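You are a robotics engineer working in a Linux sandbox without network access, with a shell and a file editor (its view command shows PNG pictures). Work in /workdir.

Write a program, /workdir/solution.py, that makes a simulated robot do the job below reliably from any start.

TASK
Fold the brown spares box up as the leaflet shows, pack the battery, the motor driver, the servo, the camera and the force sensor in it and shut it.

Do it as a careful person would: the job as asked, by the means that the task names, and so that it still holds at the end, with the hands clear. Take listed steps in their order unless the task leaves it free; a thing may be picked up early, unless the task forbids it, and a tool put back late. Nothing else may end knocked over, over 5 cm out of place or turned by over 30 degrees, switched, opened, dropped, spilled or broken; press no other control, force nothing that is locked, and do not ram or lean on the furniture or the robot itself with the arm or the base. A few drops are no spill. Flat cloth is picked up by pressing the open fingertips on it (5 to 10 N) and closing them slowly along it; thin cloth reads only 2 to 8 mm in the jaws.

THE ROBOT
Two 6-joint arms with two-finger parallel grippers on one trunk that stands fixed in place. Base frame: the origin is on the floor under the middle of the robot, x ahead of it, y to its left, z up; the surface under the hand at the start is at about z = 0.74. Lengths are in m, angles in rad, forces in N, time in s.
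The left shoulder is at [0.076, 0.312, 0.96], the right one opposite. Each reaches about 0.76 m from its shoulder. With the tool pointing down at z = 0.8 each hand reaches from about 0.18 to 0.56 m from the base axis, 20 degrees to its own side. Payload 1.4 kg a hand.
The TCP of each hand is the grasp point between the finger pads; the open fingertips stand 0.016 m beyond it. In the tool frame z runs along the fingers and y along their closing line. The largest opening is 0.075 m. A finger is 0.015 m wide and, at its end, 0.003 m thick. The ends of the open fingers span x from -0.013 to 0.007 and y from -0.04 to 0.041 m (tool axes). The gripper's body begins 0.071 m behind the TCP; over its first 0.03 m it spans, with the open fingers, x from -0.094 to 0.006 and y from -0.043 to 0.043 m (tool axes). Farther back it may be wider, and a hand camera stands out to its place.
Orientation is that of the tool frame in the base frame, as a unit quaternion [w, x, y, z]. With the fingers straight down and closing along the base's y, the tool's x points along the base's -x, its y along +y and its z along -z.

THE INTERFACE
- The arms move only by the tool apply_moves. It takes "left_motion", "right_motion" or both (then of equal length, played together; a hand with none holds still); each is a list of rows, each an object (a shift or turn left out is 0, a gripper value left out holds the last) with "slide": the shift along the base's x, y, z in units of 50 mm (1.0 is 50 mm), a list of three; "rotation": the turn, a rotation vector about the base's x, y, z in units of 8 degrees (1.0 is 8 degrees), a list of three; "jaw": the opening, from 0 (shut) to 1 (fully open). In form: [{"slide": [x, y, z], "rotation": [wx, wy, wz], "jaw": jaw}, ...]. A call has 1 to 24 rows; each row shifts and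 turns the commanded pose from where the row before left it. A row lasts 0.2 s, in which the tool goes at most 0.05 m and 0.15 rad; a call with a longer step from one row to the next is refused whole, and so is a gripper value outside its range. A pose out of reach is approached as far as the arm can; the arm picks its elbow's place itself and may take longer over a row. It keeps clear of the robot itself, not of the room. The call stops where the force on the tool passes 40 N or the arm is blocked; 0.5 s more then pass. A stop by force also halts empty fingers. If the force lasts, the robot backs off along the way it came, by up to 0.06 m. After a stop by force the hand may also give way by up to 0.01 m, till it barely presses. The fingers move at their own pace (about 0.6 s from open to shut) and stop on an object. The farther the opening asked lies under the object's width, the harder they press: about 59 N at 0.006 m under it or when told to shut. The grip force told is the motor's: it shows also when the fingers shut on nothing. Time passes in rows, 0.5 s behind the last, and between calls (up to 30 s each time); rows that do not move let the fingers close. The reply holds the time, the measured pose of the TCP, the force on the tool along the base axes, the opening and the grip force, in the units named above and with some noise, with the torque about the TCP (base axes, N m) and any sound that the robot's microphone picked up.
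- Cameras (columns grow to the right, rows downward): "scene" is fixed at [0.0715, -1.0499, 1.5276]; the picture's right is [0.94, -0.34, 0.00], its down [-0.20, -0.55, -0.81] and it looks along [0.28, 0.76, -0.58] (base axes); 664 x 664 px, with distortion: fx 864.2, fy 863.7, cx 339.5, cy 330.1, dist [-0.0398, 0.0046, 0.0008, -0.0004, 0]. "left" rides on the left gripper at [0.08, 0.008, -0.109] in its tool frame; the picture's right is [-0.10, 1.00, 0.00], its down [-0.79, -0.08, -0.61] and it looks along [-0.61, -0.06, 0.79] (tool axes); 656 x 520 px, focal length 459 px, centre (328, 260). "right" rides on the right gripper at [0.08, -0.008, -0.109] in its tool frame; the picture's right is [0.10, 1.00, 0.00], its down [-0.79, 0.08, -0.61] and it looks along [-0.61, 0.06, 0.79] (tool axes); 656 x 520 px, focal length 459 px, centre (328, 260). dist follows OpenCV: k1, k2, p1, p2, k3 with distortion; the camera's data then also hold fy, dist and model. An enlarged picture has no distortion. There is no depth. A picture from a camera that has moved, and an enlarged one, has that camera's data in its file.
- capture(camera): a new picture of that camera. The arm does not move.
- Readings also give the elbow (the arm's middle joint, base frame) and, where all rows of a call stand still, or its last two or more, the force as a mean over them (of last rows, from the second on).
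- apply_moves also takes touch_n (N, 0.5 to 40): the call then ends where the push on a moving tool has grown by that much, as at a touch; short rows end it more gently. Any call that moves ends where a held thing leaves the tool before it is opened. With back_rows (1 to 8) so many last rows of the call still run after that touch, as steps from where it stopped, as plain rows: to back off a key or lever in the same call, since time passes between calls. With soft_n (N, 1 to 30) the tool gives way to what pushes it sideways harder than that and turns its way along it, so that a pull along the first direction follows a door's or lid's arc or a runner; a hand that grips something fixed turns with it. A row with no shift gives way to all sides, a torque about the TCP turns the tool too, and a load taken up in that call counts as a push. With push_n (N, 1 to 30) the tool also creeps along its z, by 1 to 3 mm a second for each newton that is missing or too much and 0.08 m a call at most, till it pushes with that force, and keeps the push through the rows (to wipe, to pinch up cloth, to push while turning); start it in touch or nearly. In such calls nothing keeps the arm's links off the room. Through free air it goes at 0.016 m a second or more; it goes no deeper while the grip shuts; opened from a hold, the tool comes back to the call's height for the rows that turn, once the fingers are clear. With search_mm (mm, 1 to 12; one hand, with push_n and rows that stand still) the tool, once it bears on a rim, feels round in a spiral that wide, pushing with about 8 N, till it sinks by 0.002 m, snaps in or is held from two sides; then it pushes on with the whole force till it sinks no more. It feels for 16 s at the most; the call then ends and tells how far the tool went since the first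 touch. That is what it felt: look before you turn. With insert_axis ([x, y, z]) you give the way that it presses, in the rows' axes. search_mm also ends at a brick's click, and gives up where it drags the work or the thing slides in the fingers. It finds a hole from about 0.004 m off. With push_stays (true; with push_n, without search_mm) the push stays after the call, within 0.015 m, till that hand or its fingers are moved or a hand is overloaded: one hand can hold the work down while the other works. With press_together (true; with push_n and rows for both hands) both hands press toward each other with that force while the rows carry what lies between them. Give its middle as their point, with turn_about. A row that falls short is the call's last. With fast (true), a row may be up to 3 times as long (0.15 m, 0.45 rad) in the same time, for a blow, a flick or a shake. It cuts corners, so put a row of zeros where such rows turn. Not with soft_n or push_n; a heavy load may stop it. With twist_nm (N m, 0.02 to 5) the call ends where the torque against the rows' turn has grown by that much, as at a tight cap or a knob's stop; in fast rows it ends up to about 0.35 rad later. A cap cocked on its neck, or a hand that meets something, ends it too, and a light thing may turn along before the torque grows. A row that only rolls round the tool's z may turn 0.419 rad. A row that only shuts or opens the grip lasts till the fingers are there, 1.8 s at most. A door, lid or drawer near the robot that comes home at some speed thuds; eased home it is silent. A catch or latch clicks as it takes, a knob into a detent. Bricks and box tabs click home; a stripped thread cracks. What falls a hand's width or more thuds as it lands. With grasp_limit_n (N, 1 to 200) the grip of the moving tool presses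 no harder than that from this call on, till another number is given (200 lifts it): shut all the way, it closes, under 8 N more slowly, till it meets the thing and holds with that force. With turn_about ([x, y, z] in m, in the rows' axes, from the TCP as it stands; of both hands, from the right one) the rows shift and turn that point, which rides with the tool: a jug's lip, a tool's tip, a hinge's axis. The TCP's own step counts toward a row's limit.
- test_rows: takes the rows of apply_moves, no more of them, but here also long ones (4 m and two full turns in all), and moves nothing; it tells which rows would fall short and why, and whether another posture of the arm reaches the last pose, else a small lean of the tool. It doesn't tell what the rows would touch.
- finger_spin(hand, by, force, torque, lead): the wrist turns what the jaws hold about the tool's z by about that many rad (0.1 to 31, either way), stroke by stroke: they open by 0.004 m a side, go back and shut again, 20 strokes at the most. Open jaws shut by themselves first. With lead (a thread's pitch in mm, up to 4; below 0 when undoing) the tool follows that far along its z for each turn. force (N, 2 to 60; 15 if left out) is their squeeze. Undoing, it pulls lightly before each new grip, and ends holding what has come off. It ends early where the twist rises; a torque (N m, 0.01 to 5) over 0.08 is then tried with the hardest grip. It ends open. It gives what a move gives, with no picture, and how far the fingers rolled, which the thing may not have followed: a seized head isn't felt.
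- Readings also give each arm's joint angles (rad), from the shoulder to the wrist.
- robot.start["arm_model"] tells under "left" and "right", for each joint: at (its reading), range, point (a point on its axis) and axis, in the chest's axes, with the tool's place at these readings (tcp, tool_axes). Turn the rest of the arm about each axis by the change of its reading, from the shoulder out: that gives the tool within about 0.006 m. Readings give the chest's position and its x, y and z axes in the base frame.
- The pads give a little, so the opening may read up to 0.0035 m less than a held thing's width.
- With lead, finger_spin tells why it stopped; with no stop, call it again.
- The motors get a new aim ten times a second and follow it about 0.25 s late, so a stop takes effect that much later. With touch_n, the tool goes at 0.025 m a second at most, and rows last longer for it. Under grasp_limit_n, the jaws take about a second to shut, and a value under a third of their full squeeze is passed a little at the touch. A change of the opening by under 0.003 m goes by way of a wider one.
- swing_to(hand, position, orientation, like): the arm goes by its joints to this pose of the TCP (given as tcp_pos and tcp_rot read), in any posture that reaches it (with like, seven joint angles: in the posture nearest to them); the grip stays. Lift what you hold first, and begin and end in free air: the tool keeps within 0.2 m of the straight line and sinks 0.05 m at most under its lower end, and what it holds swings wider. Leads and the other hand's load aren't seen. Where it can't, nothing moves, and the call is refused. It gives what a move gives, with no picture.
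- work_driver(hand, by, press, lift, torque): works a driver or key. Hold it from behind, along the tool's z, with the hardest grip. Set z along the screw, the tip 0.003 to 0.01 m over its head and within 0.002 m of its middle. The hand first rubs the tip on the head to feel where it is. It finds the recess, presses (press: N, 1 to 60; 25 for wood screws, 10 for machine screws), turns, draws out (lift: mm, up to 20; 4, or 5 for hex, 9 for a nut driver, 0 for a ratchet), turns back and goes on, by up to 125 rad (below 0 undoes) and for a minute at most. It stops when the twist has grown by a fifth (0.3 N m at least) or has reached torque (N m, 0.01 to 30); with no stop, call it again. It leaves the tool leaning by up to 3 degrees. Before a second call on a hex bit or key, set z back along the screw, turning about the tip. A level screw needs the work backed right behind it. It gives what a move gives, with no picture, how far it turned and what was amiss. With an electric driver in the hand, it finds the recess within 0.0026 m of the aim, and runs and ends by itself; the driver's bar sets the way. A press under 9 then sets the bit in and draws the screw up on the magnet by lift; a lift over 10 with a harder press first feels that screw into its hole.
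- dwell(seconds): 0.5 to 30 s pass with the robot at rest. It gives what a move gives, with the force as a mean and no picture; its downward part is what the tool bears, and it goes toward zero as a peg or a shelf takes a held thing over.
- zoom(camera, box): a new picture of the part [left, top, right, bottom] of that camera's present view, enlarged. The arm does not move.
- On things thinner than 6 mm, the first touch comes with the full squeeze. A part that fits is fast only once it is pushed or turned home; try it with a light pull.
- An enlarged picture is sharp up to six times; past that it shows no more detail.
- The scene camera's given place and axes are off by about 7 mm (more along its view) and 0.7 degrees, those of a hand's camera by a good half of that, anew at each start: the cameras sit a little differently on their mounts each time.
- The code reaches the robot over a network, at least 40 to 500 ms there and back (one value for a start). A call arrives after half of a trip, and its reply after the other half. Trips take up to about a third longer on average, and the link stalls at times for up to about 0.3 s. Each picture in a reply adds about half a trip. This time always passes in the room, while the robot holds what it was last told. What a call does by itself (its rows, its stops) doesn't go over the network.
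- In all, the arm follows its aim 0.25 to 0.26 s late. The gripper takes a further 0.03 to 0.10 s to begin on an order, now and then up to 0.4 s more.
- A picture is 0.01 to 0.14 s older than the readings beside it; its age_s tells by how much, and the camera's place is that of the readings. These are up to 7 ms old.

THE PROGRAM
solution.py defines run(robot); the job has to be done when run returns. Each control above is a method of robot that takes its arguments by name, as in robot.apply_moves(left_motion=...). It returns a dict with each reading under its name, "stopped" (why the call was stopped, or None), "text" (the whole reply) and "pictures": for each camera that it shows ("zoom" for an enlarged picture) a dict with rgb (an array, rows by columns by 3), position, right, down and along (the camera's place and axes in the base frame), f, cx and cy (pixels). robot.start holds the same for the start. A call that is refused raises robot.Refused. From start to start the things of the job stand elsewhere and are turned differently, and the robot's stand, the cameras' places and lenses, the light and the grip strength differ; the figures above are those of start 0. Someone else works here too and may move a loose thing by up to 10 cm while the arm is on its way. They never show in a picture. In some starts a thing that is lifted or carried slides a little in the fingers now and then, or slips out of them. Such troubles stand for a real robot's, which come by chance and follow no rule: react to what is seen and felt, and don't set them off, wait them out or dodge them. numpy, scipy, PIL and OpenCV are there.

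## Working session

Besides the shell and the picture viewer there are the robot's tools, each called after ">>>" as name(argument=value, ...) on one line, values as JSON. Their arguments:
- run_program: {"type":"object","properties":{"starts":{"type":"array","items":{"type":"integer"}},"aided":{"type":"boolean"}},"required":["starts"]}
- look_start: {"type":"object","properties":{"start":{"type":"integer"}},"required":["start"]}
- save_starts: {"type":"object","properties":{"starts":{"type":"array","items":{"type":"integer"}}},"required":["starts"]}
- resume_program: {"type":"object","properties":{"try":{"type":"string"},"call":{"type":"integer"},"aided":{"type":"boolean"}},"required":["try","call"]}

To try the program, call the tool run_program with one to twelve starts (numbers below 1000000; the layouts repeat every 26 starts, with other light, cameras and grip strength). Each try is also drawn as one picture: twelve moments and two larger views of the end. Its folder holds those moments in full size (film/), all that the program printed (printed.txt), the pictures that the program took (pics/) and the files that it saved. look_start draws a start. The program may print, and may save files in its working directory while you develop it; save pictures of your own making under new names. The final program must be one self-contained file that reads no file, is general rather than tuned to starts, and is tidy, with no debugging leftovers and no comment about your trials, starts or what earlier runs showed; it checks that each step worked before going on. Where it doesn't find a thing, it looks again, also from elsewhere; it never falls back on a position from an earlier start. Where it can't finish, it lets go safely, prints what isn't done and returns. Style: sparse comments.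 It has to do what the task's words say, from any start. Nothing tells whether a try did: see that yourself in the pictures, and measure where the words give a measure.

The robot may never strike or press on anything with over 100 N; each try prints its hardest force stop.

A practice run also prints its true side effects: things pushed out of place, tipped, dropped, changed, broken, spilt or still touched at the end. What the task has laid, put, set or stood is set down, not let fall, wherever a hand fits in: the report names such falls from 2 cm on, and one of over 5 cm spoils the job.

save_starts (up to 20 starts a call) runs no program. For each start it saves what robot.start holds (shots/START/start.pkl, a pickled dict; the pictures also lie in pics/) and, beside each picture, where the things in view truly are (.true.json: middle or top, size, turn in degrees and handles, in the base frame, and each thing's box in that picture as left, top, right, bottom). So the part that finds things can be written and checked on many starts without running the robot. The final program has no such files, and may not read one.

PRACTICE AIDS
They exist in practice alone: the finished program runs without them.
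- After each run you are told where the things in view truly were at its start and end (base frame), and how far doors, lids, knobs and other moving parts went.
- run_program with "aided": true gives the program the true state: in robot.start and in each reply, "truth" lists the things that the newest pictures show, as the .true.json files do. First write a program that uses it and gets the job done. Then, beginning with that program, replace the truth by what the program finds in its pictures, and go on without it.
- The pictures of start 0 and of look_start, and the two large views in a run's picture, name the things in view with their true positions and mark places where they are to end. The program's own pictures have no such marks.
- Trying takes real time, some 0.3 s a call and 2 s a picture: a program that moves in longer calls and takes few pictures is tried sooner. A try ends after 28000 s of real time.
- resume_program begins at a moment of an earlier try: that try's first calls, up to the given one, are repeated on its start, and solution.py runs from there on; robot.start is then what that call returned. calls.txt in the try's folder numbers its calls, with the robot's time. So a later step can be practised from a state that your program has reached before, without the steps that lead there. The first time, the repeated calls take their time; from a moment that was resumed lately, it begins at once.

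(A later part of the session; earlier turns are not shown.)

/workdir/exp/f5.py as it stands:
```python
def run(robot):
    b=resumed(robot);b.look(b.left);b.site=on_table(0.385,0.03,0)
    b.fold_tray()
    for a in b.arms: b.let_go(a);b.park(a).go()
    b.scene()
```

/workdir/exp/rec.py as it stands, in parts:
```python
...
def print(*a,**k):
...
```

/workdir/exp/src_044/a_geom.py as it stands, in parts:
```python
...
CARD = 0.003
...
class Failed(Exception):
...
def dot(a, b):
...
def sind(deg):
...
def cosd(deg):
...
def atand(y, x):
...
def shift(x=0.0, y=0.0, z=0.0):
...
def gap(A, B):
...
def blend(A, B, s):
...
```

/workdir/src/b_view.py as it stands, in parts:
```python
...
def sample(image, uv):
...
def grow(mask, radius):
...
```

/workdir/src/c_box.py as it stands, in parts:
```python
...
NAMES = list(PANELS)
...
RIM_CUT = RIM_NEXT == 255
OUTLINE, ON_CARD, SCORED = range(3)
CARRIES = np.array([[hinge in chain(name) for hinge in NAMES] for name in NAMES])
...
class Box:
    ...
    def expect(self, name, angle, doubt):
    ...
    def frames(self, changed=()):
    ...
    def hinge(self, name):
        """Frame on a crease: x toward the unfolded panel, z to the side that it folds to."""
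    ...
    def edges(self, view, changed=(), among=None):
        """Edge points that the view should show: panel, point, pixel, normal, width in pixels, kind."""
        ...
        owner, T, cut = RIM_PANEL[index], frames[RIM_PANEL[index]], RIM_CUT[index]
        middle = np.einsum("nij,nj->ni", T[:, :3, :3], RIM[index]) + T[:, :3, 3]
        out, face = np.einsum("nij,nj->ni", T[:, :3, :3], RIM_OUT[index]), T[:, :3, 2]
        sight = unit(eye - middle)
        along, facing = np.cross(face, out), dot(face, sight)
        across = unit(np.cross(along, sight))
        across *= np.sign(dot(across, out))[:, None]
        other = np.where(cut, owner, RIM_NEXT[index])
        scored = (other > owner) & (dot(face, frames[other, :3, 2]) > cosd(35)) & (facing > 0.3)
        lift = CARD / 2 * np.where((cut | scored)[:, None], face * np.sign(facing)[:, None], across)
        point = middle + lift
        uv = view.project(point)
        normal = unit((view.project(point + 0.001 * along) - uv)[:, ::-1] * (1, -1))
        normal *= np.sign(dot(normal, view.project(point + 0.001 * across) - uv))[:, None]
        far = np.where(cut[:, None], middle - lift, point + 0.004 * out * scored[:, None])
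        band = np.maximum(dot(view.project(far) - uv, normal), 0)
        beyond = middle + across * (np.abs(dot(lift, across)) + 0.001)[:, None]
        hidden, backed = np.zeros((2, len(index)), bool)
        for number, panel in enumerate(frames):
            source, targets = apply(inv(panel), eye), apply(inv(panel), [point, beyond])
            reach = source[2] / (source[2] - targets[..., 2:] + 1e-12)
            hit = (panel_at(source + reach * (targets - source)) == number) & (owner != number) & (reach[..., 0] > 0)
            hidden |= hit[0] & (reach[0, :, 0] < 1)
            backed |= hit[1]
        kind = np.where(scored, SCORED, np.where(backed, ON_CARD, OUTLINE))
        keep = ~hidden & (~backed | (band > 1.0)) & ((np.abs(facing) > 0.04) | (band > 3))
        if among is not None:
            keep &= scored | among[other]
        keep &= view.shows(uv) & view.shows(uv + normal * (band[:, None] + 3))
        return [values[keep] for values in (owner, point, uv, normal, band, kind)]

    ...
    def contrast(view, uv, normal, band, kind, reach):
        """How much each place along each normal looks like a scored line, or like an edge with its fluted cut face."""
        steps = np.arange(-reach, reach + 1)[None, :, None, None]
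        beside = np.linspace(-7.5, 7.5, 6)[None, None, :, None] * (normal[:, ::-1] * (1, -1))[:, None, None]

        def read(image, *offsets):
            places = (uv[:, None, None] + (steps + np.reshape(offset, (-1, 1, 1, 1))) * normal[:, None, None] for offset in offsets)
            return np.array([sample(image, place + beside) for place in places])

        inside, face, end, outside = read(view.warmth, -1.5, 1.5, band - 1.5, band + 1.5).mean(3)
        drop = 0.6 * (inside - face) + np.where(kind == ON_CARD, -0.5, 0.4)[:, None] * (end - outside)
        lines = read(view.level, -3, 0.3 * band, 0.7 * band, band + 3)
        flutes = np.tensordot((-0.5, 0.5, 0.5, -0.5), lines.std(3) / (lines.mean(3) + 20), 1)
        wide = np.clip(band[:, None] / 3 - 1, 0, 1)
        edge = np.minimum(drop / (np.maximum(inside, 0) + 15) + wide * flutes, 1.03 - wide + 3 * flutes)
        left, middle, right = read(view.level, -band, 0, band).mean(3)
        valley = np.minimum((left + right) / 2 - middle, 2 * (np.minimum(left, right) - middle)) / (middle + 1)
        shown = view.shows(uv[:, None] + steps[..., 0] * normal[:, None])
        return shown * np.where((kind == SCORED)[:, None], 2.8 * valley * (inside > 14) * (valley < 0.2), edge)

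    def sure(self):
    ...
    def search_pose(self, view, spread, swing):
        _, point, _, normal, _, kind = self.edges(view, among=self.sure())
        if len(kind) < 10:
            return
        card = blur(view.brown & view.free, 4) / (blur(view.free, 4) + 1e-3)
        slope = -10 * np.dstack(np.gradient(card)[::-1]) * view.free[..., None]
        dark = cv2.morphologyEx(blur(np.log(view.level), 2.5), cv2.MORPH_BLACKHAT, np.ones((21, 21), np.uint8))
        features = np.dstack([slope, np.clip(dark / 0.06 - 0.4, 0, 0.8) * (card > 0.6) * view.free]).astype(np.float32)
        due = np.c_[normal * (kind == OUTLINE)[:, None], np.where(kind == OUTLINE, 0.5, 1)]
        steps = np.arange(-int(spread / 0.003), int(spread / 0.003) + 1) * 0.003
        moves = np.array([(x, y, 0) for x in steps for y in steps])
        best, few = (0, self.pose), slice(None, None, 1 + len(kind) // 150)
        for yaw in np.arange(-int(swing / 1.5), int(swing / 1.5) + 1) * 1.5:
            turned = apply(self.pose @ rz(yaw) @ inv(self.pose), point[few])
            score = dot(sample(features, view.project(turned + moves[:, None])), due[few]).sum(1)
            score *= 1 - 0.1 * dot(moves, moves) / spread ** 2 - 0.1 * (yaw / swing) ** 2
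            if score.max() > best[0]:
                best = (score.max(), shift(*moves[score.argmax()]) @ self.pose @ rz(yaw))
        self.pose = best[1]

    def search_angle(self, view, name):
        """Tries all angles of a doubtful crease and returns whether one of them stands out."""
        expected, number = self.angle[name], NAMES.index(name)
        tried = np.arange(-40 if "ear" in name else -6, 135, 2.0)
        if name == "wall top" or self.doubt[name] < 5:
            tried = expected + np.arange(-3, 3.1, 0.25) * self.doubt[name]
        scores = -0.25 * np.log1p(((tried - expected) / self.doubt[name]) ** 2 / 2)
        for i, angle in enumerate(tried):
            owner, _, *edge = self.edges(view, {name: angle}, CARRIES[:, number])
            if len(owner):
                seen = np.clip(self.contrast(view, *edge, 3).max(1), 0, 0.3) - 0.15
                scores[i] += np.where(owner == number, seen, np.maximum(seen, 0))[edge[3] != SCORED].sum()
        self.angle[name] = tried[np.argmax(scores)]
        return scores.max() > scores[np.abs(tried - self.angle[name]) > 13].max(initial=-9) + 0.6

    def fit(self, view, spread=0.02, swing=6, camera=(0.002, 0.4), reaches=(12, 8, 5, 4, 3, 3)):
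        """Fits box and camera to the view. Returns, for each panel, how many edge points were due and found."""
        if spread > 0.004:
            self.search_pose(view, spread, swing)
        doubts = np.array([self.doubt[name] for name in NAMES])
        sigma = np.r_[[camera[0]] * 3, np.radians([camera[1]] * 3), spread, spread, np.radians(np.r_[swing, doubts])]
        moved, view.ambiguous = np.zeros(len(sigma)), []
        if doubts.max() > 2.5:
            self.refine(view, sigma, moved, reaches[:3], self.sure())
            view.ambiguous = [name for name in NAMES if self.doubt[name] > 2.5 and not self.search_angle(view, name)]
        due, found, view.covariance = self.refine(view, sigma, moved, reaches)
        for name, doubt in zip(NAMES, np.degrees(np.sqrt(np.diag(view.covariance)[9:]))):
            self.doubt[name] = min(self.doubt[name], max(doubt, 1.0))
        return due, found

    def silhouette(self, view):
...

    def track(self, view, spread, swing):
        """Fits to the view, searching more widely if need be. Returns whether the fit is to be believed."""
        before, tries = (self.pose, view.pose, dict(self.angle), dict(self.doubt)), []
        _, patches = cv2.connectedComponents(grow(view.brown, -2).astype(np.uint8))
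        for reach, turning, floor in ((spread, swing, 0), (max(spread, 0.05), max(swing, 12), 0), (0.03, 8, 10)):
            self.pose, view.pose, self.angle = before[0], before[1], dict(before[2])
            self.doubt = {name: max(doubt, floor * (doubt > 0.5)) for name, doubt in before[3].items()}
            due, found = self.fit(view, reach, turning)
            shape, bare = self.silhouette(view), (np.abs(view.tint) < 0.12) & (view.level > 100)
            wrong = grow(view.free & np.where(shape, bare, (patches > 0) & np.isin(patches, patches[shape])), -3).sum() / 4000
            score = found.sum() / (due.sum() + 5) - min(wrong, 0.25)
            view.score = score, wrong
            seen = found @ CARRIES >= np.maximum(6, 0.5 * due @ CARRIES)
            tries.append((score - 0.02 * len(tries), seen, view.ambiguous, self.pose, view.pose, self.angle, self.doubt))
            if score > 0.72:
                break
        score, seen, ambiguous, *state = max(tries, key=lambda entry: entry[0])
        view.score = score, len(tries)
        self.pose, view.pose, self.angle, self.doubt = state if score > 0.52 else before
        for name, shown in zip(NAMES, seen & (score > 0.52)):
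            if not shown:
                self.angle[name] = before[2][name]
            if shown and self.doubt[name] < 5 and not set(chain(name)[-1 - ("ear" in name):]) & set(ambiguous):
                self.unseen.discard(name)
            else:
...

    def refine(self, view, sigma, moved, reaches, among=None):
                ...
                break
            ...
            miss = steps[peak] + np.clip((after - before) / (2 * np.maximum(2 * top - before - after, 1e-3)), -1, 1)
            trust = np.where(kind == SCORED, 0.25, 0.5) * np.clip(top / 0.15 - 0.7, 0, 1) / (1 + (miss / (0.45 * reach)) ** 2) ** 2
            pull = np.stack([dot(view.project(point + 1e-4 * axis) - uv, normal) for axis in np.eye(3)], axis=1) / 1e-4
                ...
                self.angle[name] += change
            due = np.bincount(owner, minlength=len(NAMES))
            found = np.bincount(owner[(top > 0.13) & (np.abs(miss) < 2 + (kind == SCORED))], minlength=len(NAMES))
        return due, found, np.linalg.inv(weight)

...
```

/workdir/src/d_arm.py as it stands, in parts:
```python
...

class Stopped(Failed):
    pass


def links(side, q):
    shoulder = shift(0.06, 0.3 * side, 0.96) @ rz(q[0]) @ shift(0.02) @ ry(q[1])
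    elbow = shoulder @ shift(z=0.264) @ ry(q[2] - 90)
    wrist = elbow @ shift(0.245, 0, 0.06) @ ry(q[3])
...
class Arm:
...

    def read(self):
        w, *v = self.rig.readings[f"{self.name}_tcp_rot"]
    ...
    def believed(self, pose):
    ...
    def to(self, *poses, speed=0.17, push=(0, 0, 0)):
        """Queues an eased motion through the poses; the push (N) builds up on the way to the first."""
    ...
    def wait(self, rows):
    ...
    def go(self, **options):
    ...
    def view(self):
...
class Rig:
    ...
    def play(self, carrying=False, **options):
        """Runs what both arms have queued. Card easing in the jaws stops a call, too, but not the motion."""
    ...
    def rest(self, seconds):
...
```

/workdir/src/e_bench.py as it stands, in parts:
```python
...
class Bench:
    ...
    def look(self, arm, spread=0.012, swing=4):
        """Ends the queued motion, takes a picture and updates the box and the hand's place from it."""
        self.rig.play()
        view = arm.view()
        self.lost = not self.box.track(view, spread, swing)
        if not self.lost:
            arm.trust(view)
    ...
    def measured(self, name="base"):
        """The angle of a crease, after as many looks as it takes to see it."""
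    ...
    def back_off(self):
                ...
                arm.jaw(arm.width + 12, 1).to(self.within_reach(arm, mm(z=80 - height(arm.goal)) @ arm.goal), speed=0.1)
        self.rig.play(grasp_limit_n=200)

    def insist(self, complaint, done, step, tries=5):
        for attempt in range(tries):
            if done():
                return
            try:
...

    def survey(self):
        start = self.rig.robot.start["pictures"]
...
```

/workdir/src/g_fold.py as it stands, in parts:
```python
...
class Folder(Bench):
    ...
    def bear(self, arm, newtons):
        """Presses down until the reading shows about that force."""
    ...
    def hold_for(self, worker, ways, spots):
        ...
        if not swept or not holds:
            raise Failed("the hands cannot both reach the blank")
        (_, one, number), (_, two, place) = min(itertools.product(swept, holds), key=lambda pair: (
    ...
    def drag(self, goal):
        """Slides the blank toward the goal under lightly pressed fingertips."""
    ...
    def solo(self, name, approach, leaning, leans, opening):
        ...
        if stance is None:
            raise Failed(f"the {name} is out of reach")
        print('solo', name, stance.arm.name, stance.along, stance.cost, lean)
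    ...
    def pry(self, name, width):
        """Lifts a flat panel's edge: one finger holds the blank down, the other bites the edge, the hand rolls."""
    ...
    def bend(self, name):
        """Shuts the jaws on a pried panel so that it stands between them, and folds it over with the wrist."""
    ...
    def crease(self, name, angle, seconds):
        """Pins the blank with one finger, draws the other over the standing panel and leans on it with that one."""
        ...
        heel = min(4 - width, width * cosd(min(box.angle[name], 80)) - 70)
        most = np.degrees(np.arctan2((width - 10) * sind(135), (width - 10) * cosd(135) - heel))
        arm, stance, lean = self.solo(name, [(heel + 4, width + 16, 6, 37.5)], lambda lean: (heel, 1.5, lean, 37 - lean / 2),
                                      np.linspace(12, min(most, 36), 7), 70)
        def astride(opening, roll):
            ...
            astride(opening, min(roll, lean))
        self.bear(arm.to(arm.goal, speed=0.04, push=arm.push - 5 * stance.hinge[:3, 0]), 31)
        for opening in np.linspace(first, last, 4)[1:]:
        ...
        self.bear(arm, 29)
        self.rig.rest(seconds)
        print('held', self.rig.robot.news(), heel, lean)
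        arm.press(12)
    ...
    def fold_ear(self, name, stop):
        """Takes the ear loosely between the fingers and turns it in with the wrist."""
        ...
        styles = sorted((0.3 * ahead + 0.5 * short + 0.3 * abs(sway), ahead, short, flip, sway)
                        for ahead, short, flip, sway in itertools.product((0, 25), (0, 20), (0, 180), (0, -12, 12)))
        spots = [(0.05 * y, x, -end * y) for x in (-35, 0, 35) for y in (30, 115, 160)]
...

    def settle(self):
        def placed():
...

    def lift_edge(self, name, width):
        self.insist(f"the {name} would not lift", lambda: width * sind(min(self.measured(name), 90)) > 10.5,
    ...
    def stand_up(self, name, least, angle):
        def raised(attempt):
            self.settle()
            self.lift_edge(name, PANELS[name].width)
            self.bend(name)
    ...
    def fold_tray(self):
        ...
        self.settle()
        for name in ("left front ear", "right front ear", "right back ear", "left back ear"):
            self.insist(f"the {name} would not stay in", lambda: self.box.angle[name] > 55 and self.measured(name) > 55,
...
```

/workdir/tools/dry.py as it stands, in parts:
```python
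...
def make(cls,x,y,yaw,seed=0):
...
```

View /workdir/v/a.png

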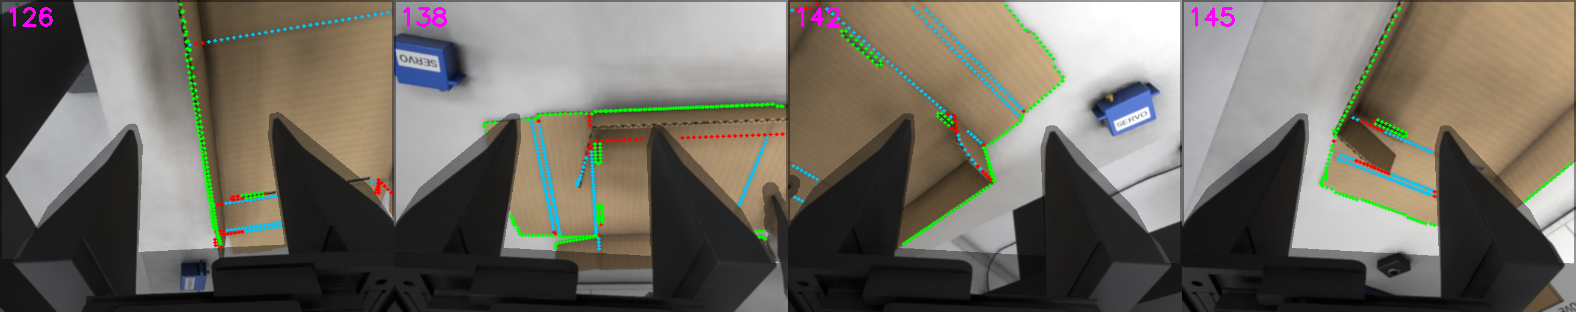

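```bash
cd /workdir && python3 - <<'E'
s=open('src/c_box.py').read()
s=s.replace('OUTLINE, ON_CARD, SCORED = range(3)','OUTLINE, ON_CARD, SCORED, FAINT = range(4)')
s=s.replace('''        kind = np.where(scored, SCORED, np.where(backed, ON_CARD, OUTLINE))
        keep = ~hidden & (~backed | (band > 1.0)) &''','''        kind = np.select([scored, ~backed, band > 1], [SCORED, OUTLINE, ON_CARD], FAINT)
        keep = ~hidden & (cut | (kind != FAINT)) &''')
s=s.replace('''        left, middle, right = read''','''        shades = lines.mean(3)
        step = np.abs(shades[0] - shades[3]) - 0.5 * np.abs(shades[0] + shades[3] - shades[1] - shades[2])
        edge = np.maximum(edge, np.minimum(1.5 * step / (shades[0] + 20), 0.25) * ((kind != OUTLINE) & (band < 3))[:, None])
        left, middle, right = read''')
a=s.index('    def search_angle('); b=s.index('    def fit(self')
s=s[:a]+'''    def search_angle(self, view, name, taken):
        """Tries all angles of a doubtful crease on the edges not taken yet and returns whether one stands out."""
        expected, number = self.angle[name], NAMES.index(name)
        tried = np.arange(-40 if "ear" in name else -6, 135, 2.0)
        if name == "wall top" or self.doubt[name] < 5:
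            tried = expected + np.arange(-3, 3.1, 0.25) * self.doubt[name]
        scores = -0.3 * np.log1p(((tried - expected) / self.doubt[name]) ** 2 / 2)
        for i, angle in enumerate(tried):
            owner, _, uv, normal, band, kind = self.edges(view, {name: angle}, CARRIES[:, number])
            if len(owner):
                seen = np.clip(self.contrast(view, uv, normal, band, kind, 3).max(1), 0, 0.3) - 0.13
                seen = np.where(sample(taken, uv) > 0.5, np.minimum(seen, 0.03), seen)
                scores[i] += np.where((owner == number) & (kind != FAINT), seen, np.maximum(seen, 0))[kind != SCORED].sum()
        self.angle[name] = tried[np.argmax(scores)]
        return scores.max() > scores[np.abs(tried - self.angle[name]) > 15].max(initial=-9) + 0.6

'''+s[b:]
s=s.replace('''            view.ambiguous = [name for name in NAMES if self.doubt[name] > 2.5 and not self.search_angle(view, name)]''','''            taken = np.zeros(view.free.shape, np.float32)
            for _, _, uv, normal, _, kind in zip(*self.edges(view, among=self.sure())):
                ends = [tuple(map(int, uv + side * normal[::-1] * (1, -1))) for side in (-7, 7)]
                cv2.line(taken, *ends, int(kind == OUTLINE), 7)
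            view.ambiguous = [name for name in NAMES if self.doubt[name] > 2.5 and not self.search_angle(view, name, taken)]''')
s=s.replace('''        _, point, _, normal, _, kind = self.edges(view, among=self.sure())
        if len(kind) < 10:''','''        _, point, _, normal, _, kind = self.edges(view, among=self.sure())
        if len(kind) < 10:''')
s=s.replace('np.where(kind == OUTLINE, 0.5, 1)]','np.choose(kind, (0.5, 1, 1, 0.5))]')
s=s.replace('trust = np.where(kind == SCORED, 0.25, 0.5)','trust = np.where(kind >= SCORED, 0.25, 0.5)')
a=s.index('            due = np.bincount(owner'); b=s.index('        return due, found, np.linalg')
s=s[:a]+'''            met = (top > 0.13) & (np.abs(miss) < 2 + (kind == SCORED))
            due, found = (np.bincount(owner[counted], minlength=len(NAMES)) for counted in (met | (kind != FAINT), met))
'''+s[b:]
a=s.index('    def track(self'); b=s.index('        score, seen, ambiguous, *state')
s=s[:a]+'''    def track(self, view, spread, swing):
        """Fits to the view, searching more widely if need be. Returns whether the fit is to be believed."""
        before, tries, suspects = (self.pose, view.pose, dict(self.angle), dict(self.doubt)), [], []
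        _, patches = cv2.connectedComponents(grow(view.brown, -2).astype(np.uint8))
        for reach, turning, doubting in ((spread, swing, False), (max(spread, 0.05), max(swing, 12), False), (0.03, 8, True)):
            self.pose, view.pose, self.angle = before[0], before[1], dict(before[2])
            self.doubt = {name: 10 if doubting and name in suspects else doubt for name, doubt in before[3].items()}
            due, found = self.fit(view, reach, turning)
            shape, bare = self.silhouette(view), (np.abs(view.tint) < 0.12) & (view.level > 100)
            wrong = grow(view.free & np.where(shape, bare, (patches > 0) & np.isin(patches, patches[shape])), -3).sum() / 4000
            score = found.sum() / (due.sum() + 5) - min(wrong, 0.25)
            seen = found @ CARRIES >= np.maximum(6, 0.5 * due @ CARRIES)
            tries.append((score - 0.01 * len(tries), seen, view.ambiguous, self.pose, view.pose, self.angle, self.doubt))
            amiss = ((found < 0.5 * due - 5) | (score < 0.7)) & [before[3][name] > 0.5 for name in NAMES]
            suspects += itertools.compress(NAMES, amiss)
            if score > 0.85 and not amiss.any():
                break
'''+s[b:]
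open('src/c_box.py','w').write(s)
E
./py tools/vt.py 048 046 044 043 041 039 037 | awk '{n++; if (/BAD|\?/) print} END{print n}' | grep -vE "^046.*(rbe|lbe)=[-0-9]*\?\([-0-9]*\)$"
```

```text
048 99     0.96/1 0.5s 5 6 2 rs=87(87) rfe=-14(-15) rbe=-8?(-15)
048 126 BAD 0.78/3 2.0s -7 6 2 ls=90(77) lfe=8(-1) lbe=-1(-1)
048 128 BAD 0.90/1 0.2s 1 7 2 ls=90(77) lfe=-8?(-1)
048 138 BAD 0.85/3 1.0s 5 7 1 ls=90(75) lfe=75(76)
044 31 BAD 0.72/3 0.3s -0 -8 -1 rs=8(1)
044 63 BAD 0.26/3 1.7s 22 -10 7 rs=85?(46) rfe=-15?(1) rbe=-15?(1)
044 65     0.92/1 0.6s -1 -7 -2 rs=53?(46) rfe=-36?(1) rbe=-15?(1)
044 71     0.85/1 0.5s -1 -8 -1 rs=44(46) rfe=-1?(1) rbe=-0(1)
044 73     0.95/1 0.6s 1 -10 -1 rs=44(46) rfe=1(1) rbe=-15?(1)
044 81     0.83/3 1.8s -2 -8 -1 rs=47(49) rfe=-15?(1) rbe=-2(1)
044 83     0.94/1 0.5s -0 -10 -2 rs=48(49) rfe=1(1) rbe=-15?(1)
044 85     0.91/1 0.5s -4 -7 -1 rs=45?(49) rfe=1?(1) rbe=-15?(1)
044 91     0.77/3 1.6s -3 -8 -2 rs=48(50) rfe=-15?(1) rbe=-4(1)
044 93     0.94/1 0.6s -2 -8 -1 rs=48(50) rfe=1(0) rbe=-15?(1)
044 96     0.94/1 0.2s -5 -7 -2 rbe=-14?(1)
044 104     0.78/3 1.5s -2 -8 -1 rs=80(80) rfe=-15?(-1) rbe=-1(-1)
044 39     0.88/1 0.2s 5 7 2 rs=7?(9)
044 64     0.94/1 0.5s 1 7 2 rs=20?(24) rfe=1?(0) rbe=-15?(1)
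044 66     0.77/3 1.5s 4 9 1 rs=36?(24) rfe=-8?(0) rbe=-39?(1)
044 71     0.94/1 0.5s 1 7 2 rs=20?(24) rfe=2?(0) rbe=-15?(1)
044 73 BAD 0.81/3 1.5s 3 9 1 rs=37(24) rfe=-9(0) rbe=-41(1)
044 78     0.94/1 0.5s 1 7 2 rs=19?(24) rfe=2?(0) rbe=-15?(1)
044 80     0.88/1 0.5s 5 9 2 rs=83?(24) rfe=-15?(0) rbe=-15?(1)
044 86     0.94/1 0.5s 1 7 2 rs=19?(24) rfe=2?(0) rbe=-15?(1)
044 88     0.88/1 0.6s 5 9 2 rs=83?(24) rfe=-15?(0) rbe=-15?(1)
044 94     0.94/1 0.5s 1 7 2 rs=20?(24) rfe=1?(0) rbe=-15?(1)
044 96 BAD 0.75/3 1.5s 4 9 1 rs=35(24) rfe=-6(0) rbe=-38(1)
043 83     0.95/1 0.6s 6 7 2 rs=91(92) rfe=-30(-31) rbe=-15?(-31) ls=78?(80)
043 97     0.85/1 0.6s 7 9 2 rbe=-15?(-31) ls=94(95) lfe=-15?(-41) lbe=-41(-41)
041 122 BAD 0.94/1 0.2s 4 6 2 wt=11(20) iw=8(-1)
039 122 BAD 0.94/1 0.2s 4 6 2 wt=11(20) iw=8(-1)
039 129     0.70/3 2.1s 5 5 2 fw=13(13) wt=19(23) iw=16?(10) rfe=76(72)
039 150 BAD 0.80/3 1.7s 6 6 2 fw=49(52) wt=50(30) iw=52?(69) rs=78(78) rfe=89?(111) rbe=84(75) ls=89?(80) lfe=89?(107)
037 78     0.89/1 0.3s 2 4 2 rbe=75(76) ls=78?(80)
037 122 BAD 0.94/1 0.2s 4 6 2 wt=11(20) iw=8(-1)
101
```

```bash
cd /workdir && python3 - <<'E'
s=open('src/c_box.py').read()
s=s.replace('''        scored = (other > owner) & (dot(face, frames[other, :3, 2]) > cosd(35)) & (facing > 0.3)
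        lift = CARD / 2 * np.where((cut | scored)[:, None], face * np.sign(facing)[:, None], across)
''','''        next_face = frames[other, :3, 2]
        scored = (other > owner) & (facing > 0.3) & (dot(next_face, sight) > 0.1)
        corner = (face + next_face) / np.maximum(1 + dot(face, next_face), 0.5)[:, None]
        lift = CARD / 2 * np.where((cut | scored)[:, None], corner * np.sign(facing)[:, None], across)
''')
s=s.replace('''        return [values[keep] for values in (owner, point''','''        return [values[keep] for values in (np.minimum(owner, other), point''')
s=s.replace('''        _, point, _, normal, _, kind = self.edges(view, among=self.sure())
        if len(kind) < 10:''','''        opened = {name: min(angle, 60) for name, angle in self.angle.items() if self.doubt[name] > 2.5}
        _, point, _, normal, _, kind = self.edges(view, opened, self.sure())
        if len(kind) < 10:''')
open('src/c_box.py','w').write(s)
E
./py tools/vt.py 048 046 044 043 041 039 037 | awk '{n++; if (/BAD/ || /^046/) print} END{print n}'; ./py tools/vt.py 048:126:138:142:145 >/dev/null
```

```text
048 126 BAD 0.75/3 2.1s -7 6 2 ls=90(77) lfe=8(-1) lbe=-1(-1)
048 128 BAD 0.88/1 0.2s 1 8 2 ls=90(77) lfe=-8?(-1)
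046 55     0.96/1 0.3s 4 7 2 ls=20(21)
046 57     0.86/1 0.1s 5 6 2
046 61     0.93/2 0.7s 0 6 2 rs=59(62)
046 63     0.90/1 0.1s 3 4 2
046 72     0.95/1 0.5s 5 7 2 rs=78(79) rfe=-1(-1) rbe=-8?(-1)
046 74     0.94/1 0.2s 4 5 2 rbe=-8?(-1)
046 82     0.95/1 0.5s 4 7 2 rs=81(83) rfe=-1(-1) rbe=-8?(-1)
046 84     0.94/1 0.2s 4 5 2 rbe=-8?(-1)
046 92     0.95/1 0.5s 4 6 2 rs=81(83) rfe=-1(-1) rbe=-8?(-1)
046 94     0.94/1 0.2s 4 5 2 rbe=-8?(-1)
046 102     0.94/1 0.5s 5 7 2 rs=84(85) rfe=-6(-9) rbe=-8?(-9)
046 104     0.92/1 0.2s 4 6 2 rbe=-8?(-9)
046 112     0.96/1 0.5s 6 6 2 rs=86(86) rfe=-10(-10) rbe=-8?(-10)
046 115     0.92/1 0.2s 3 5 2 rbe=-10(-10)
046 121     0.94/1 0.1s 2 5 2
046 123     0.95/1 0.1s 4 6 2
046 127     0.92/1 0.3s 6 9 2 ls=61(63)
046 129     0.83/3 0.4s 6 8 2
046 137     0.88/1 0.5s 6 6 2 ls=75(76) lfe=-1(-0) lbe=-8?(0)
046 139     0.88/1 0.2s 6 7 2 lbe=-8?(0)
046 147     0.89/1 0.5s 6 6 1 ls=78(79) lfe=-1(-0) lbe=-8?(-0)
046 149     0.85/1 0.2s 6 6 1 lbe=-8?(-0)
046 157     0.88/1 0.5s 5 7 1 ls=80(81) lfe=-2(-1) lbe=-8?(-1)
046 159     0.87/1 0.2s 5 7 2 lbe=-8?(-1)
046 167     0.90/1 0.5s 6 6 1 ls=80(82) lfe=-2(-1) lbe=-8?(-1)
046 169     0.88/1 0.2s 6 7 2 lbe=-8?(-1)
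046 177     0.91/1 0.5s 5 6 1 ls=82(83) lfe=-2(-1) lbe=-8?(-1)
044 31 BAD 0.71/3 0.3s -0 -9 -1 rs=8(1)
044 63 BAD 0.27/3 1.7s 22 -10 7 rs=85?(46) rfe=-15?(1) rbe=-15?(1)
044 66 BAD 0.84/3 1.8s 5 9 1 rs=32(24) rfe=-4(0) rbe=-39(1)
044 73 BAD 0.82/3 1.7s 6 9 1 rs=33(24) rfe=-6(0) rbe=-40(1)
044 96 BAD 0.81/3 1.8s 5 8 2 rs=31(24) rfe=-3(0) rbe=-38(1)
041 122 BAD 0.94/1 0.2s 4 5 2 wt=11(20) iw=9(-1)
039 122 BAD 0.94/1 0.2s 4 5 2 wt=11(20) iw=9(-1)
039 150 BAD 0.58/3 2.1s 7 10 2 fw=39(52) wt=60(30) iw=98(69) rs=89?(78) rfe=89?(111) ls=85?(80) lfe=99?(107)
037 122 BAD 0.94/1 0.2s 4 5 2 wt=11(20) iw=9(-1)
101
```

```bash
cd /workdir && python3 - <<'E'
s=open('src/d_arm.py').read()
s=s.replace('''class Stopped(Failed):
    pass
''','''class Stopped(Failed):
    pass


class OutOfReach(Failed):
    pass
''')
s=s.replace('''    def read(self):''','''    def resync(self):
        """At rest in free air the reading tells where the command stands, which a stop may have shifted."""
        lag = np.linalg.norm(gap(self.sent, self.read()) * (1, 1, 1, 0.1, 0.1, 0.1))
        if not self.push.any() and np.linalg.norm(self.force) < 12:
            self.sent = blend(self.sent, self.read(), 1 if lag > 0.009 else 0.15)

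    def read(self):''')
open('src/d_arm.py','w').write(s)
s=open('src/e_bench.py').read()
s=s.replace('''        self.rig.play()
        view = arm.view()
        self.lost''','''        self.rig.play()
        arm.resync()
        view = arm.view()
        self.lost''')
a=s.index('        self.rig.play(grasp_limit_n=200)\n'); b=s.index('    def survey(self')
s=s[:a]+'''        self.rig.play(grasp_limit_n=200)
        for arm in self.arms:
            arm.resync()
        self.lost = True

'''+s[b:]
open('src/e_bench.py','w').write(s)
s=open('src/g_fold.py').read()
s=s.replace('raise Failed("the hands cannot both reach the blank")','raise OutOfReach("the hands cannot both reach the blank")')
s=s.replace('raise Failed(f"the {name} is out of reach")','raise OutOfReach(f"the {name} is out of reach")')
a=s.index('    def settle(self'); b=s.index('    def lift_edge(self')
s=s[:a]+'''    def insist(self, complaint, done, step, tries=5, settled=True):
        """Repeats a step, with the blank at its working place, until it has worked."""
        for attempt in range(tries):
            try:
                if done():
                    return
                if settled:
                    self.settle()
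                step(attempt)
            except Stopped:
                self.back_off()
            except OutOfReach:
                self.drag(shift(-0.01 * (attempt % 3)) @ self.site)
        if not done():
            raise Failed(complaint)

    def settle(self):
        def placed():
            self.measured()
            off = gap(self.box.pose, self.site)
            return abs(off[0]) < 0.028 and abs(off[1]) < 0.035 and abs(off[5]) < 0.15

        self.insist("the blank would not slide into place", placed, lambda attempt: self.drag(self.site), 8, False)

'''+s[b:]
s=s.replace('''            self.settle()
            self.lift_edge''','''            self.lift_edge''').replace('''        self.settle()
        for name in ("left front''','''        for name in ("left front''')
a=s.index('        self.bear(arm.to(arm.goal, speed=0.04, push=arm.push - 5'); b=s.index("        self.rig.rest(seconds)\n        print('held'")
s=s[:a]+'''        if ears and angle > 140:
            self.bear(arm.to(arm.goal, speed=0.04, push=arm.push - 4 * stance.hinge[:3, 0]), 31)
        for opening in np.linspace(first, last, 2 + int((first - last) / 6))[1:]:
            astride(opening, lean)
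            arm.wait(1)
        arm.go(carrying=True)
'''+s[b:]
s=s.replace('''        most = np.degrees(np.arctan2((width - 10) * sind(135), (width - 10) * cosd(135) - heel))
''','''        most = atand((width - 10) * sind(135), (width - 10) * cosd(135) - heel)
        angle = 140 if ears and heel > -54 else angle
''')
s=s.replace("(0, 180), (0, -12, 12)))","(0, 180), (0, -12, 12, -24, 24)))")
open('src/g_fold.py','w').write(s)
E
cat > tools/dry2.py <<'E'
from dry import *
import io,contextlib
def trial(x,y,yaw,seed):
    b=make(Folder,x,y,yaw,seed);out=''
    steps=[('P',lambda n=n:b.pry(n,48)) for n in('right side','left side')]+[('B',lambda n=n:b.bend(n)) for n in('right side','left side')]+[('C',lambda n=n:(b.box.expect(n,78,1),b.crease(n,156,1))) for n in('right side','left side')]
    steps+=[('E',lambda n=n:b.fold_ear(n,145)) for n in ("left front ear", "right front ear", "right back ear", "left back ear")]+[('P',lambda:b.pry('wall top',53)),('R',b.raise_front),('F',b.roll_front)]
    steps+=[(k,f) for n in('right wing','left wing','flap') for k,f in(('P',lambda n=n:b.pry(n,40)),('B',lambda n=n:b.bend(n)),('C',lambda n=n:b.crease(n,150,1)))]
    for k,f in steps:
        n=len(WORST)
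        try:
            with contextlib.redirect_stdout(io.StringIO()): f();b.rig.play()
            out+='.' if min(WORST[n:],default=0)>-6 else k.lower()
        except Failed: out+=k
    return out
for a in eval(sys.argv[1]): print(a,trial(*a),flush=True)
E
(./py tools/dry2.py "[(x,0.03,yaw,1) for x in(0.35,0.38,0.41,0.43) for yaw in(-8,8)]" > /tmp/a &  ./py tools/dry2.py "[(x,y,0,2) for x in(0.35,0.38,0.41,0.43) for y in(-0.03,0.09)]" >/tmp/b; wait; cat /tmp/a /tmp/b)
```

```text
(0.35, 0.03, -8, 1) ............f.........
(0.35, 0.03, 8, 1) ............f...PB....
(0.38, 0.03, -8, 1) ............f.........
(0.38, 0.03, 8, 1) ......................
(0.41, 0.03, -8, 1) ..B.........f.B.......
(0.41, 0.03, 8, 1) ............f.........
(0.43, 0.03, -8, 1) P.B.........f.B.......
(0.43, 0.03, 8, 1) .......E....f.........
(0.35, -0.03, 0, 2) ......................
(0.35, 0.09, 0, 2) ............f.........
(0.38, -0.03, 0, 2) ......................
(0.38, 0.09, 0, 2) ............f.........
(0.41, -0.03, 0, 2) ......................
(0.41, 0.09, 0, 2) ............f.........
(0.43, -0.03, 0, 2) ..B...................
(0.43, 0.09, 0, 2) ..B....E..............
```

```bash
cd /workdir && sed -i 's/on_table(0.385,0.03,0)/on_table(0.378,0.0,0)/' exp/f5.py && ./mk f5 047_start7 98
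```

```text
(no output)
```

>>> resume_program(try="047_start7", call=98, aided=true)

```text
start 7: the program ran to its end; ended at 338 s after 88 calls; force stops 1, the hardest at 40 N; side effects: none; picture: runs/049_start7/film.png
truly, at the start (base frame, m): brown spares box middle [0.429, -0.003, 0.741], turned 4.0 degrees; battery middle [0.605, 0.455, 0.749], turned 95.0 degrees; brown spares box inside top [0.428, -0.001, 0.743], turned 4.0 degrees; motor driver middle [0.534, 0.351, 0.749], turned -92.0 degrees; servo middle [0.293, -0.195, 0.75], turned -96.0 degrees; camera middle [0.519, -0.249, 0.75], turned -110.0 degrees; force sensor middle [0.336, 0.433, 0.749], turned -4.0 degrees; brown spares box left lid wing middle [0.309, 0.209, 0.741], turned to 0.0 degrees (shut 90.0, open 0.0); brown spares box lid middle [0.415, 0.213, 0.741], turned to 0.0 degrees (shut 90.0, open 0.0); brown spares box left back ear middle [0.306, 0.099, 0.741], turned to 0.0 degrees (shut 90.0, open 0.0); brown spares box lid flap middle [0.408, 0.313, 0.741], turned to 0.0 degrees (shut 90.0, open 0.0); brown spares box back wall middle [0.421, 0.107, 0.741], turned to -0.0 degrees (shut 90.0, open 0.0); brown spares box right lid wing middle [0.52, 0.223, 0.741], turned to 0.0 degrees (shut 90.0, open 0.0); brown spares box left side middle [0.313, -0.011, 0.741], turned to 0.0 degrees (shut 90.0, open 0.0); brown spares box right back ear middle [0.537, 0.114, 0.741], turned to 0.0 degrees (shut 90.0, open 0.0); top tool chest drawer middle [0.611, -0.7, 0.872], slid to 0.0 (shut 0.0, open 0.375)
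truly, at the end (base frame, m): brown spares box middle [0.414, -0.002, 0.741], turned 6.0 degrees; battery middle [0.605, 0.455, 0.749], turned 95.0 degrees; brown spares box inside top [0.413, -0.001, 0.743], turned 6.0 degrees; motor driver middle [0.534, 0.351, 0.749], turned -92.0 degrees; servo middle [0.29, -0.216, 0.75], turned -106.0 degrees; camera middle [0.519, -0.249, 0.75], turned -110.0 degrees; force sensor middle [0.336, 0.433, 0.749], turned -4.0 degrees; brown spares box right back ear middle [0.501, 0.118, 0.765], turned to -14.5 degrees (shut 90.0, open 0.0); brown spares box back wall middle [0.401, 0.108, 0.741], turned to 0.0 degrees (shut 90.0, open 0.0); brown spares box right side middle [0.506, 0.008, 0.766], turned to 86.2 degrees (shut 90.0, open 0.0); brown spares box left back ear middle [0.303, 0.096, 0.765], turned to -9.4 degrees (shut 90.0, open 0.0); brown spares box lid middle [0.389, 0.213, 0.741], turned to -0.0 degrees (shut 90.0, open 0.0); brown spares box left side middle [0.32, -0.013, 0.766], turned to 83.4 degrees (shut 90.0, open 0.0); brown spares box right lid wing middle [0.494, 0.228, 0.742], turned to 0.1 degrees (shut 90.0, open 0.0); brown spares box right front ear middle [0.526, -0.102, 0.765], turned to -14.5 degrees (shut 90.0, open 0.0); brown spares box front wall middle [0.426, -0.112, 0.742], turned to 0.0 degrees (shut 90.0, open 0.0)
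truly, parts that move: brown spares box left lid wing turns from 90 (shut) to 0 (open) degrees: 0 at the start, 0 to 0.4 on the way, 0.3 at the end; brown spares box lid turns from 90 (shut) to 0 (open) degrees: 0 at the start, -0.1 to 0 on the way, -0 at the end; brown spares box left back ear turns from 90 (shut) to 0 (open) degrees: 0 at the start, -9.4 to 0 on the way, -9.4 at the end; brown spares box lid flap turns from 90 (shut) to 0 (open) degrees: 0 at the start, 0 to 0 on the way, 0 at the end; brown spares box back wall turns from 90 (shut) to 0 (open) degrees: -0 at the start, -0 to 0.2 on the way, 0 at the end; brown spares box right lid wing turns from 90 (shut) to 0 (open) degrees: 0 at the start, 0 to 0.1 on the way, 0.1 at the end; brown spares box left side turns from 90 (shut) to 0 (open) degrees: 0 at the start, 0 to 134.2 on the way, 83.4 at the end; brown spares box right back ear turns from 90 (shut) to 0 (open) degrees: 0 at the start, -14.6 to 0 on the way, -14.5 at the end
```

```bash
cd /workdir; ./lg 049 400| cut -c1-150 | grep -vE "^#[0-9]+ t[0-9]+ [lr] [^|]*\| box [-0-9,]*$"
```

```text
#98 t168 | box 340,37,1 rs=87 rfe=-15 rbe=-15 ls=21
  #99 fit 231/236 box 345,43,2.9 cam 0,-0,-1,7,-3,0 rs=87~1(87) rfe=-14~1(-15) rbe=-8~8(-15)
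  #102 fit 143/149 box 343,42,3.1 cam 0,-0,-1,5,1,-0 rbe=-15~1(-15)
  #108 fit 257/266 box 371,5,2.7 cam 0,0,-2,1,2,0
solo left side left 0 2.0 35
  #110 fit 206/222 box 373,6,2.6 cam 0,-0,-1,13,2,-0
#111 t192 l -91,-0,33 d 0,1,1 F -3,1,5 w1.7 | box 371,2,2 ls=88
#112 t194 l -74,-0,27 d 0,1,2 F -0,-0,6 w1.7 | box 370,2,2 ls=124
#113 t198 l -99,0,84 d 0,1,0 F -0,-0,-2 w74.7 | box 375,4,2 ls=63
  #114 fit 200/216 box 382,12,3.6 cam -0,-0,-2,10,-5,0 ls=62~1(63)
solo left side left 0 2.0 36.0
  #116 fit 206/228 box 381,11,3.5 cam -0,-0,-1,11,-7,-0
#119 t207 l -57,-0,12 d -4,1,-1 F -1,0,18 w31.1 | box 374,4,2 ls=134
held box 374,4,2 -47.24947424197104 36.0
#121 t213 l -92,0,84 d -1,-1,0 F 1,0,-3 w75.0 | box 374,4,2 ls=76
  #122 fit 218/234 box 380,10,3.3 cam -0,-0,-1,8,-4,-0 ls=75~1(76) lfe=-0~1(-0) lbe=-8~8
solo left side left 0 2.0 36.0
  #124 fit 206/231 box 381,11,3.5 cam -0,-0,-1,8,-6,0 lbe=-8~8
#127 t222 l -52,-0,16 d 1,3,-1 F -5,1,17 w42.8 | box 374,4,2 ls=131
   !! 129 ['stopped in row 6 (left hand): the held thing left the tool; the commanded pose is now the measured one']
#129 t225 l -64,4,19 d 0,0,0 F 2,-2,2 w26.6 | box 376,5,2 ls=129 lfe=-2
#130 t227 l -64,4,80 d 10,1,-9 F 5,-4,-1 w38.9 | box 401,9,5 ls=79
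  #132 fit 375/430 box 408,18,6.9 cam -0,-0,-1,4,-1,-0 ls=77~1(79) lfe=-2~1 lbe=-2~1(-2)
#133 t233 r -153,-372,200 d 1,-0,0 F -0,0,1 w74.9 | box 401,9,5 lbe=-2
  #135 fit 171/174 box 405,16,7.1 cam 0,-0,-1,2,-0,-0
  #141 fit 251/253 box 385,-1,5.3 cam 0,-0,-2,3,3,-0
solo left side left 0 2.0 36.0
  #143 fit 213/234 box 389,-1,4.6 cam -0,-0,-1,9,-7,-0
   !! 146 ['stopped in row 9 (left hand): the force on the tool passed its limit at 40 N (the readings are from after the stop); the commanded pose is
#146 t256 l -50,-6,18 d 0,0,0 F 3,-4,4 w44.3 | box 388,-11,4 rs=86 ls=130
#147 t259 l -50,-6,80 d 1,4,-7 F 4,-5,-1 w56.2 | box 404,-8,6 ls=79
  #149 fit 350/399 box 411,1,7.6 cam -0,-0,-1,4,-1,-0 ls=77~1(79) lfe=-3~1 lbe=-2~1(-2)
  #152 fit 152/155 box 408,-1,7.9 cam 0,-0,-1,2,-1,0 lfe=-2~8
  #158 fit 231/233 box 401,-1,6.9 cam 0,-0,-2,3,2,-0 lfe=-2~8(-2)
solo left side left 0 4.0 36.0
  #160 fit 200/242 box 404,-2,6.2 cam -0,-0,-1,9,-6,-0 lfe=-2~1(-2)
  #160 fit 203/242 box 404,-2,6.3 cam -0,-0,-1,9,-6,0 lfe=-2~1(-2)
  #160 fit 204/242 box 404,-2,6.3 cam -0,-0,-1,9,-6,0 lfe=-2~1(-2)
#162 t288 l -50,-0,16 d 2,2,-2 F -3,2,17 w43.1 | box 398,-8,5 ls=133
   !! 164 ['stopped in row 8 (left hand): the held thing left the tool; the commanded pose is now the measured one']
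#164 t291 l -62,5,19 d 0,0,0 F 4,-3,2 w24.8 | box 398,-7,5 ls=132 lfe=-6
#165 t298 l -62,5,80 d 11,0,-11 F 2,-0,-1 w37.3 | box 425,-2,8 ls=82
  #167 fit 385/406 box 433,7,9.5 cam -0,-0,-1,3,-1,-0 ls=80~1(82) lfe=-6~1 lbe=-5~1(-6)
#168 t304 r -193,-350,200 d -0,-0,0 F 3,-1,1 w74.9 | box 425,-2,8 lbe=-6
  #170 fit 178/180 box 429,6,9.7 cam 0,0,-1,2,-0,0
  #176 fit 251/255 box 392,-2,6.0 cam 0,0,-2,3,2,-0
solo left side left 0 4.0 36.0
  #178 fit 210/248 box 396,-1,5.6 cam -0,-0,-1,9,-4,-0
  #178 fit 210/248 box 396,-1,5.6 cam -0,-0,-1,9,-4,0
  #178 fit 211/248 box 396,-1,5.6 cam -0,-0,-1,9,-4,0
#180 t328 l -49,-0,17 d -0,0,-1 F -6,3,14 w45.8 | box 389,-7,4 ls=130
#181 t330 l -49,-0,17 d 1,2,-3 F -5,-0,26 w45.4 | box 389,-7,4 ls=131
   !! 183 ['stopped in row 8 (left hand): the held thing left the tool; the commanded pose is now the measured one']
#183 t333 l -58,2,21 d 0,0,0 F -3,2,4 w26.0 | box 391,-6,4 lfe=-9
#184 t335 l -58,2,80 d 12,1,-13 F 5,-4,-1 w38.0 | box 414,-2,6 ls=83
  #186 fit 385/409 box 421,6,8.4 cam -0,-0,-2,2,-0,0 ls=81~1(83) lfe=-10~1 lbe=-9~1(-9)
Traceback (most recent call last):
  File "solution.py", line 1414, in run
    try: _run(R)
         ~~~~^^^
  File "solution.py", line 1339, in run
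    b.fold_tray()
    ~~~~~~~~~~~^^
  File "solution.py", line 1316, in fold_tray
    self.stand_up(name, 84.5, 156)
    ~~~~~~~~~~~~~^^^^^^^^^^^^^^^^^
  File "solution.py", line 1311, in stand_up
    self.insist(f"the {name} would not stay up", lambda: self.measured(name) > least,
    ~~~~~~~~~~~^^^^^^^^^^^^^^^^^^^^^^^^^^^^^^^^^^^^^^^^^^^^^^^^^^^^^^^^^^^^^^^^^^^^^^
  File "solution.py", line 1291, in insist
    raise Failed(complaint)
<run_path>.Failed: the left side would not stay up
```

```bash
cd /workdir && ./lg 049 400| cut -c1-150 | grep -E "^#(12[5-9]|14[2-6]|15[3-7]|16[1-3]|179|18[0-2]) "
```

```text
#125 t219 l -72,-0,7 d -1,3,-1 F 0,-2,17 w74.7 | box 375,4,2
#126 t220 l -72,-0,7 d -1,3,-2 F -2,-2,21 w74.6 | box 375,4,2
#127 t222 l -52,-0,16 d 1,3,-1 F -5,1,17 w42.8 | box 374,4,2 ls=131
#128 t223 l -52,-0,16 d 1,3,-3 F -2,1,28 w42.3 | box 374,4,2
#129 t225 l -64,4,19 d 0,0,0 F 2,-2,2 w26.6 | box 376,5,2 ls=129 lfe=-2
#142 t250 l -74,0,69 d 1,0,-0 F 1,-1,-0 w74.6 | box 382,-7,3
#144 t253 l -70,0,7 d -1,2,-2 F -1,-4,18 w74.7 | box 382,-7,3
#145 t254 l -70,0,7 d -1,3,-3 F -2,0,22 w74.4 | box 382,-7,3
#146 t256 l -50,-6,18 d 0,0,0 F 3,-4,4 w44.3 | box 388,-11,4 rs=86 ls=130
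#153 t271 l 0,60,3 d 0,3,-2 F 1,1,10 w74.7 | box 404,-8,6
#154 t272 l -21,64,3 d 13,-2,-2 F 5,-0,16 w74.7 | box 402,-9,5
#155 t273 l -24,67,3 d 20,-4,-2 F 5,-1,16 w74.8 | box 401,-9,5
#156 t274 l -28,67,3 d 25,-4,-2 F 7,-3,15 w75.2 | box 399,-8,5
#157 t277 l -0,60,93 d 2,4,-5 F 3,-2,-1 w75.3 | box 398,-8,5
#161 t286 l -70,-0,7 d 0,4,-2 F -4,1,22 w74.7 | box 398,-8,5
#162 t288 l -50,-0,16 d 2,2,-2 F -3,2,17 w43.1 | box 398,-8,5 ls=133
#163 t289 l -50,-0,16 d 3,4,-4 F -2,0,28 w43.1 | box 398,-8,5
#179 t326 l -67,0,7 d -2,1,-1 F -2,1,18 w74.7 | box 390,-7,4
#180 t328 l -49,-0,17 d -0,0,-1 F -6,3,14 w45.8 | box 389,-7,4 ls=130
#181 t330 l -49,-0,17 d 1,2,-3 F -5,-0,26 w45.4 | box 389,-7,4 ls=131
#182 t331 l -49,-0,17 d 1,2,-4 F -1,-3,31 w45.1 | box 389,-7,4
```

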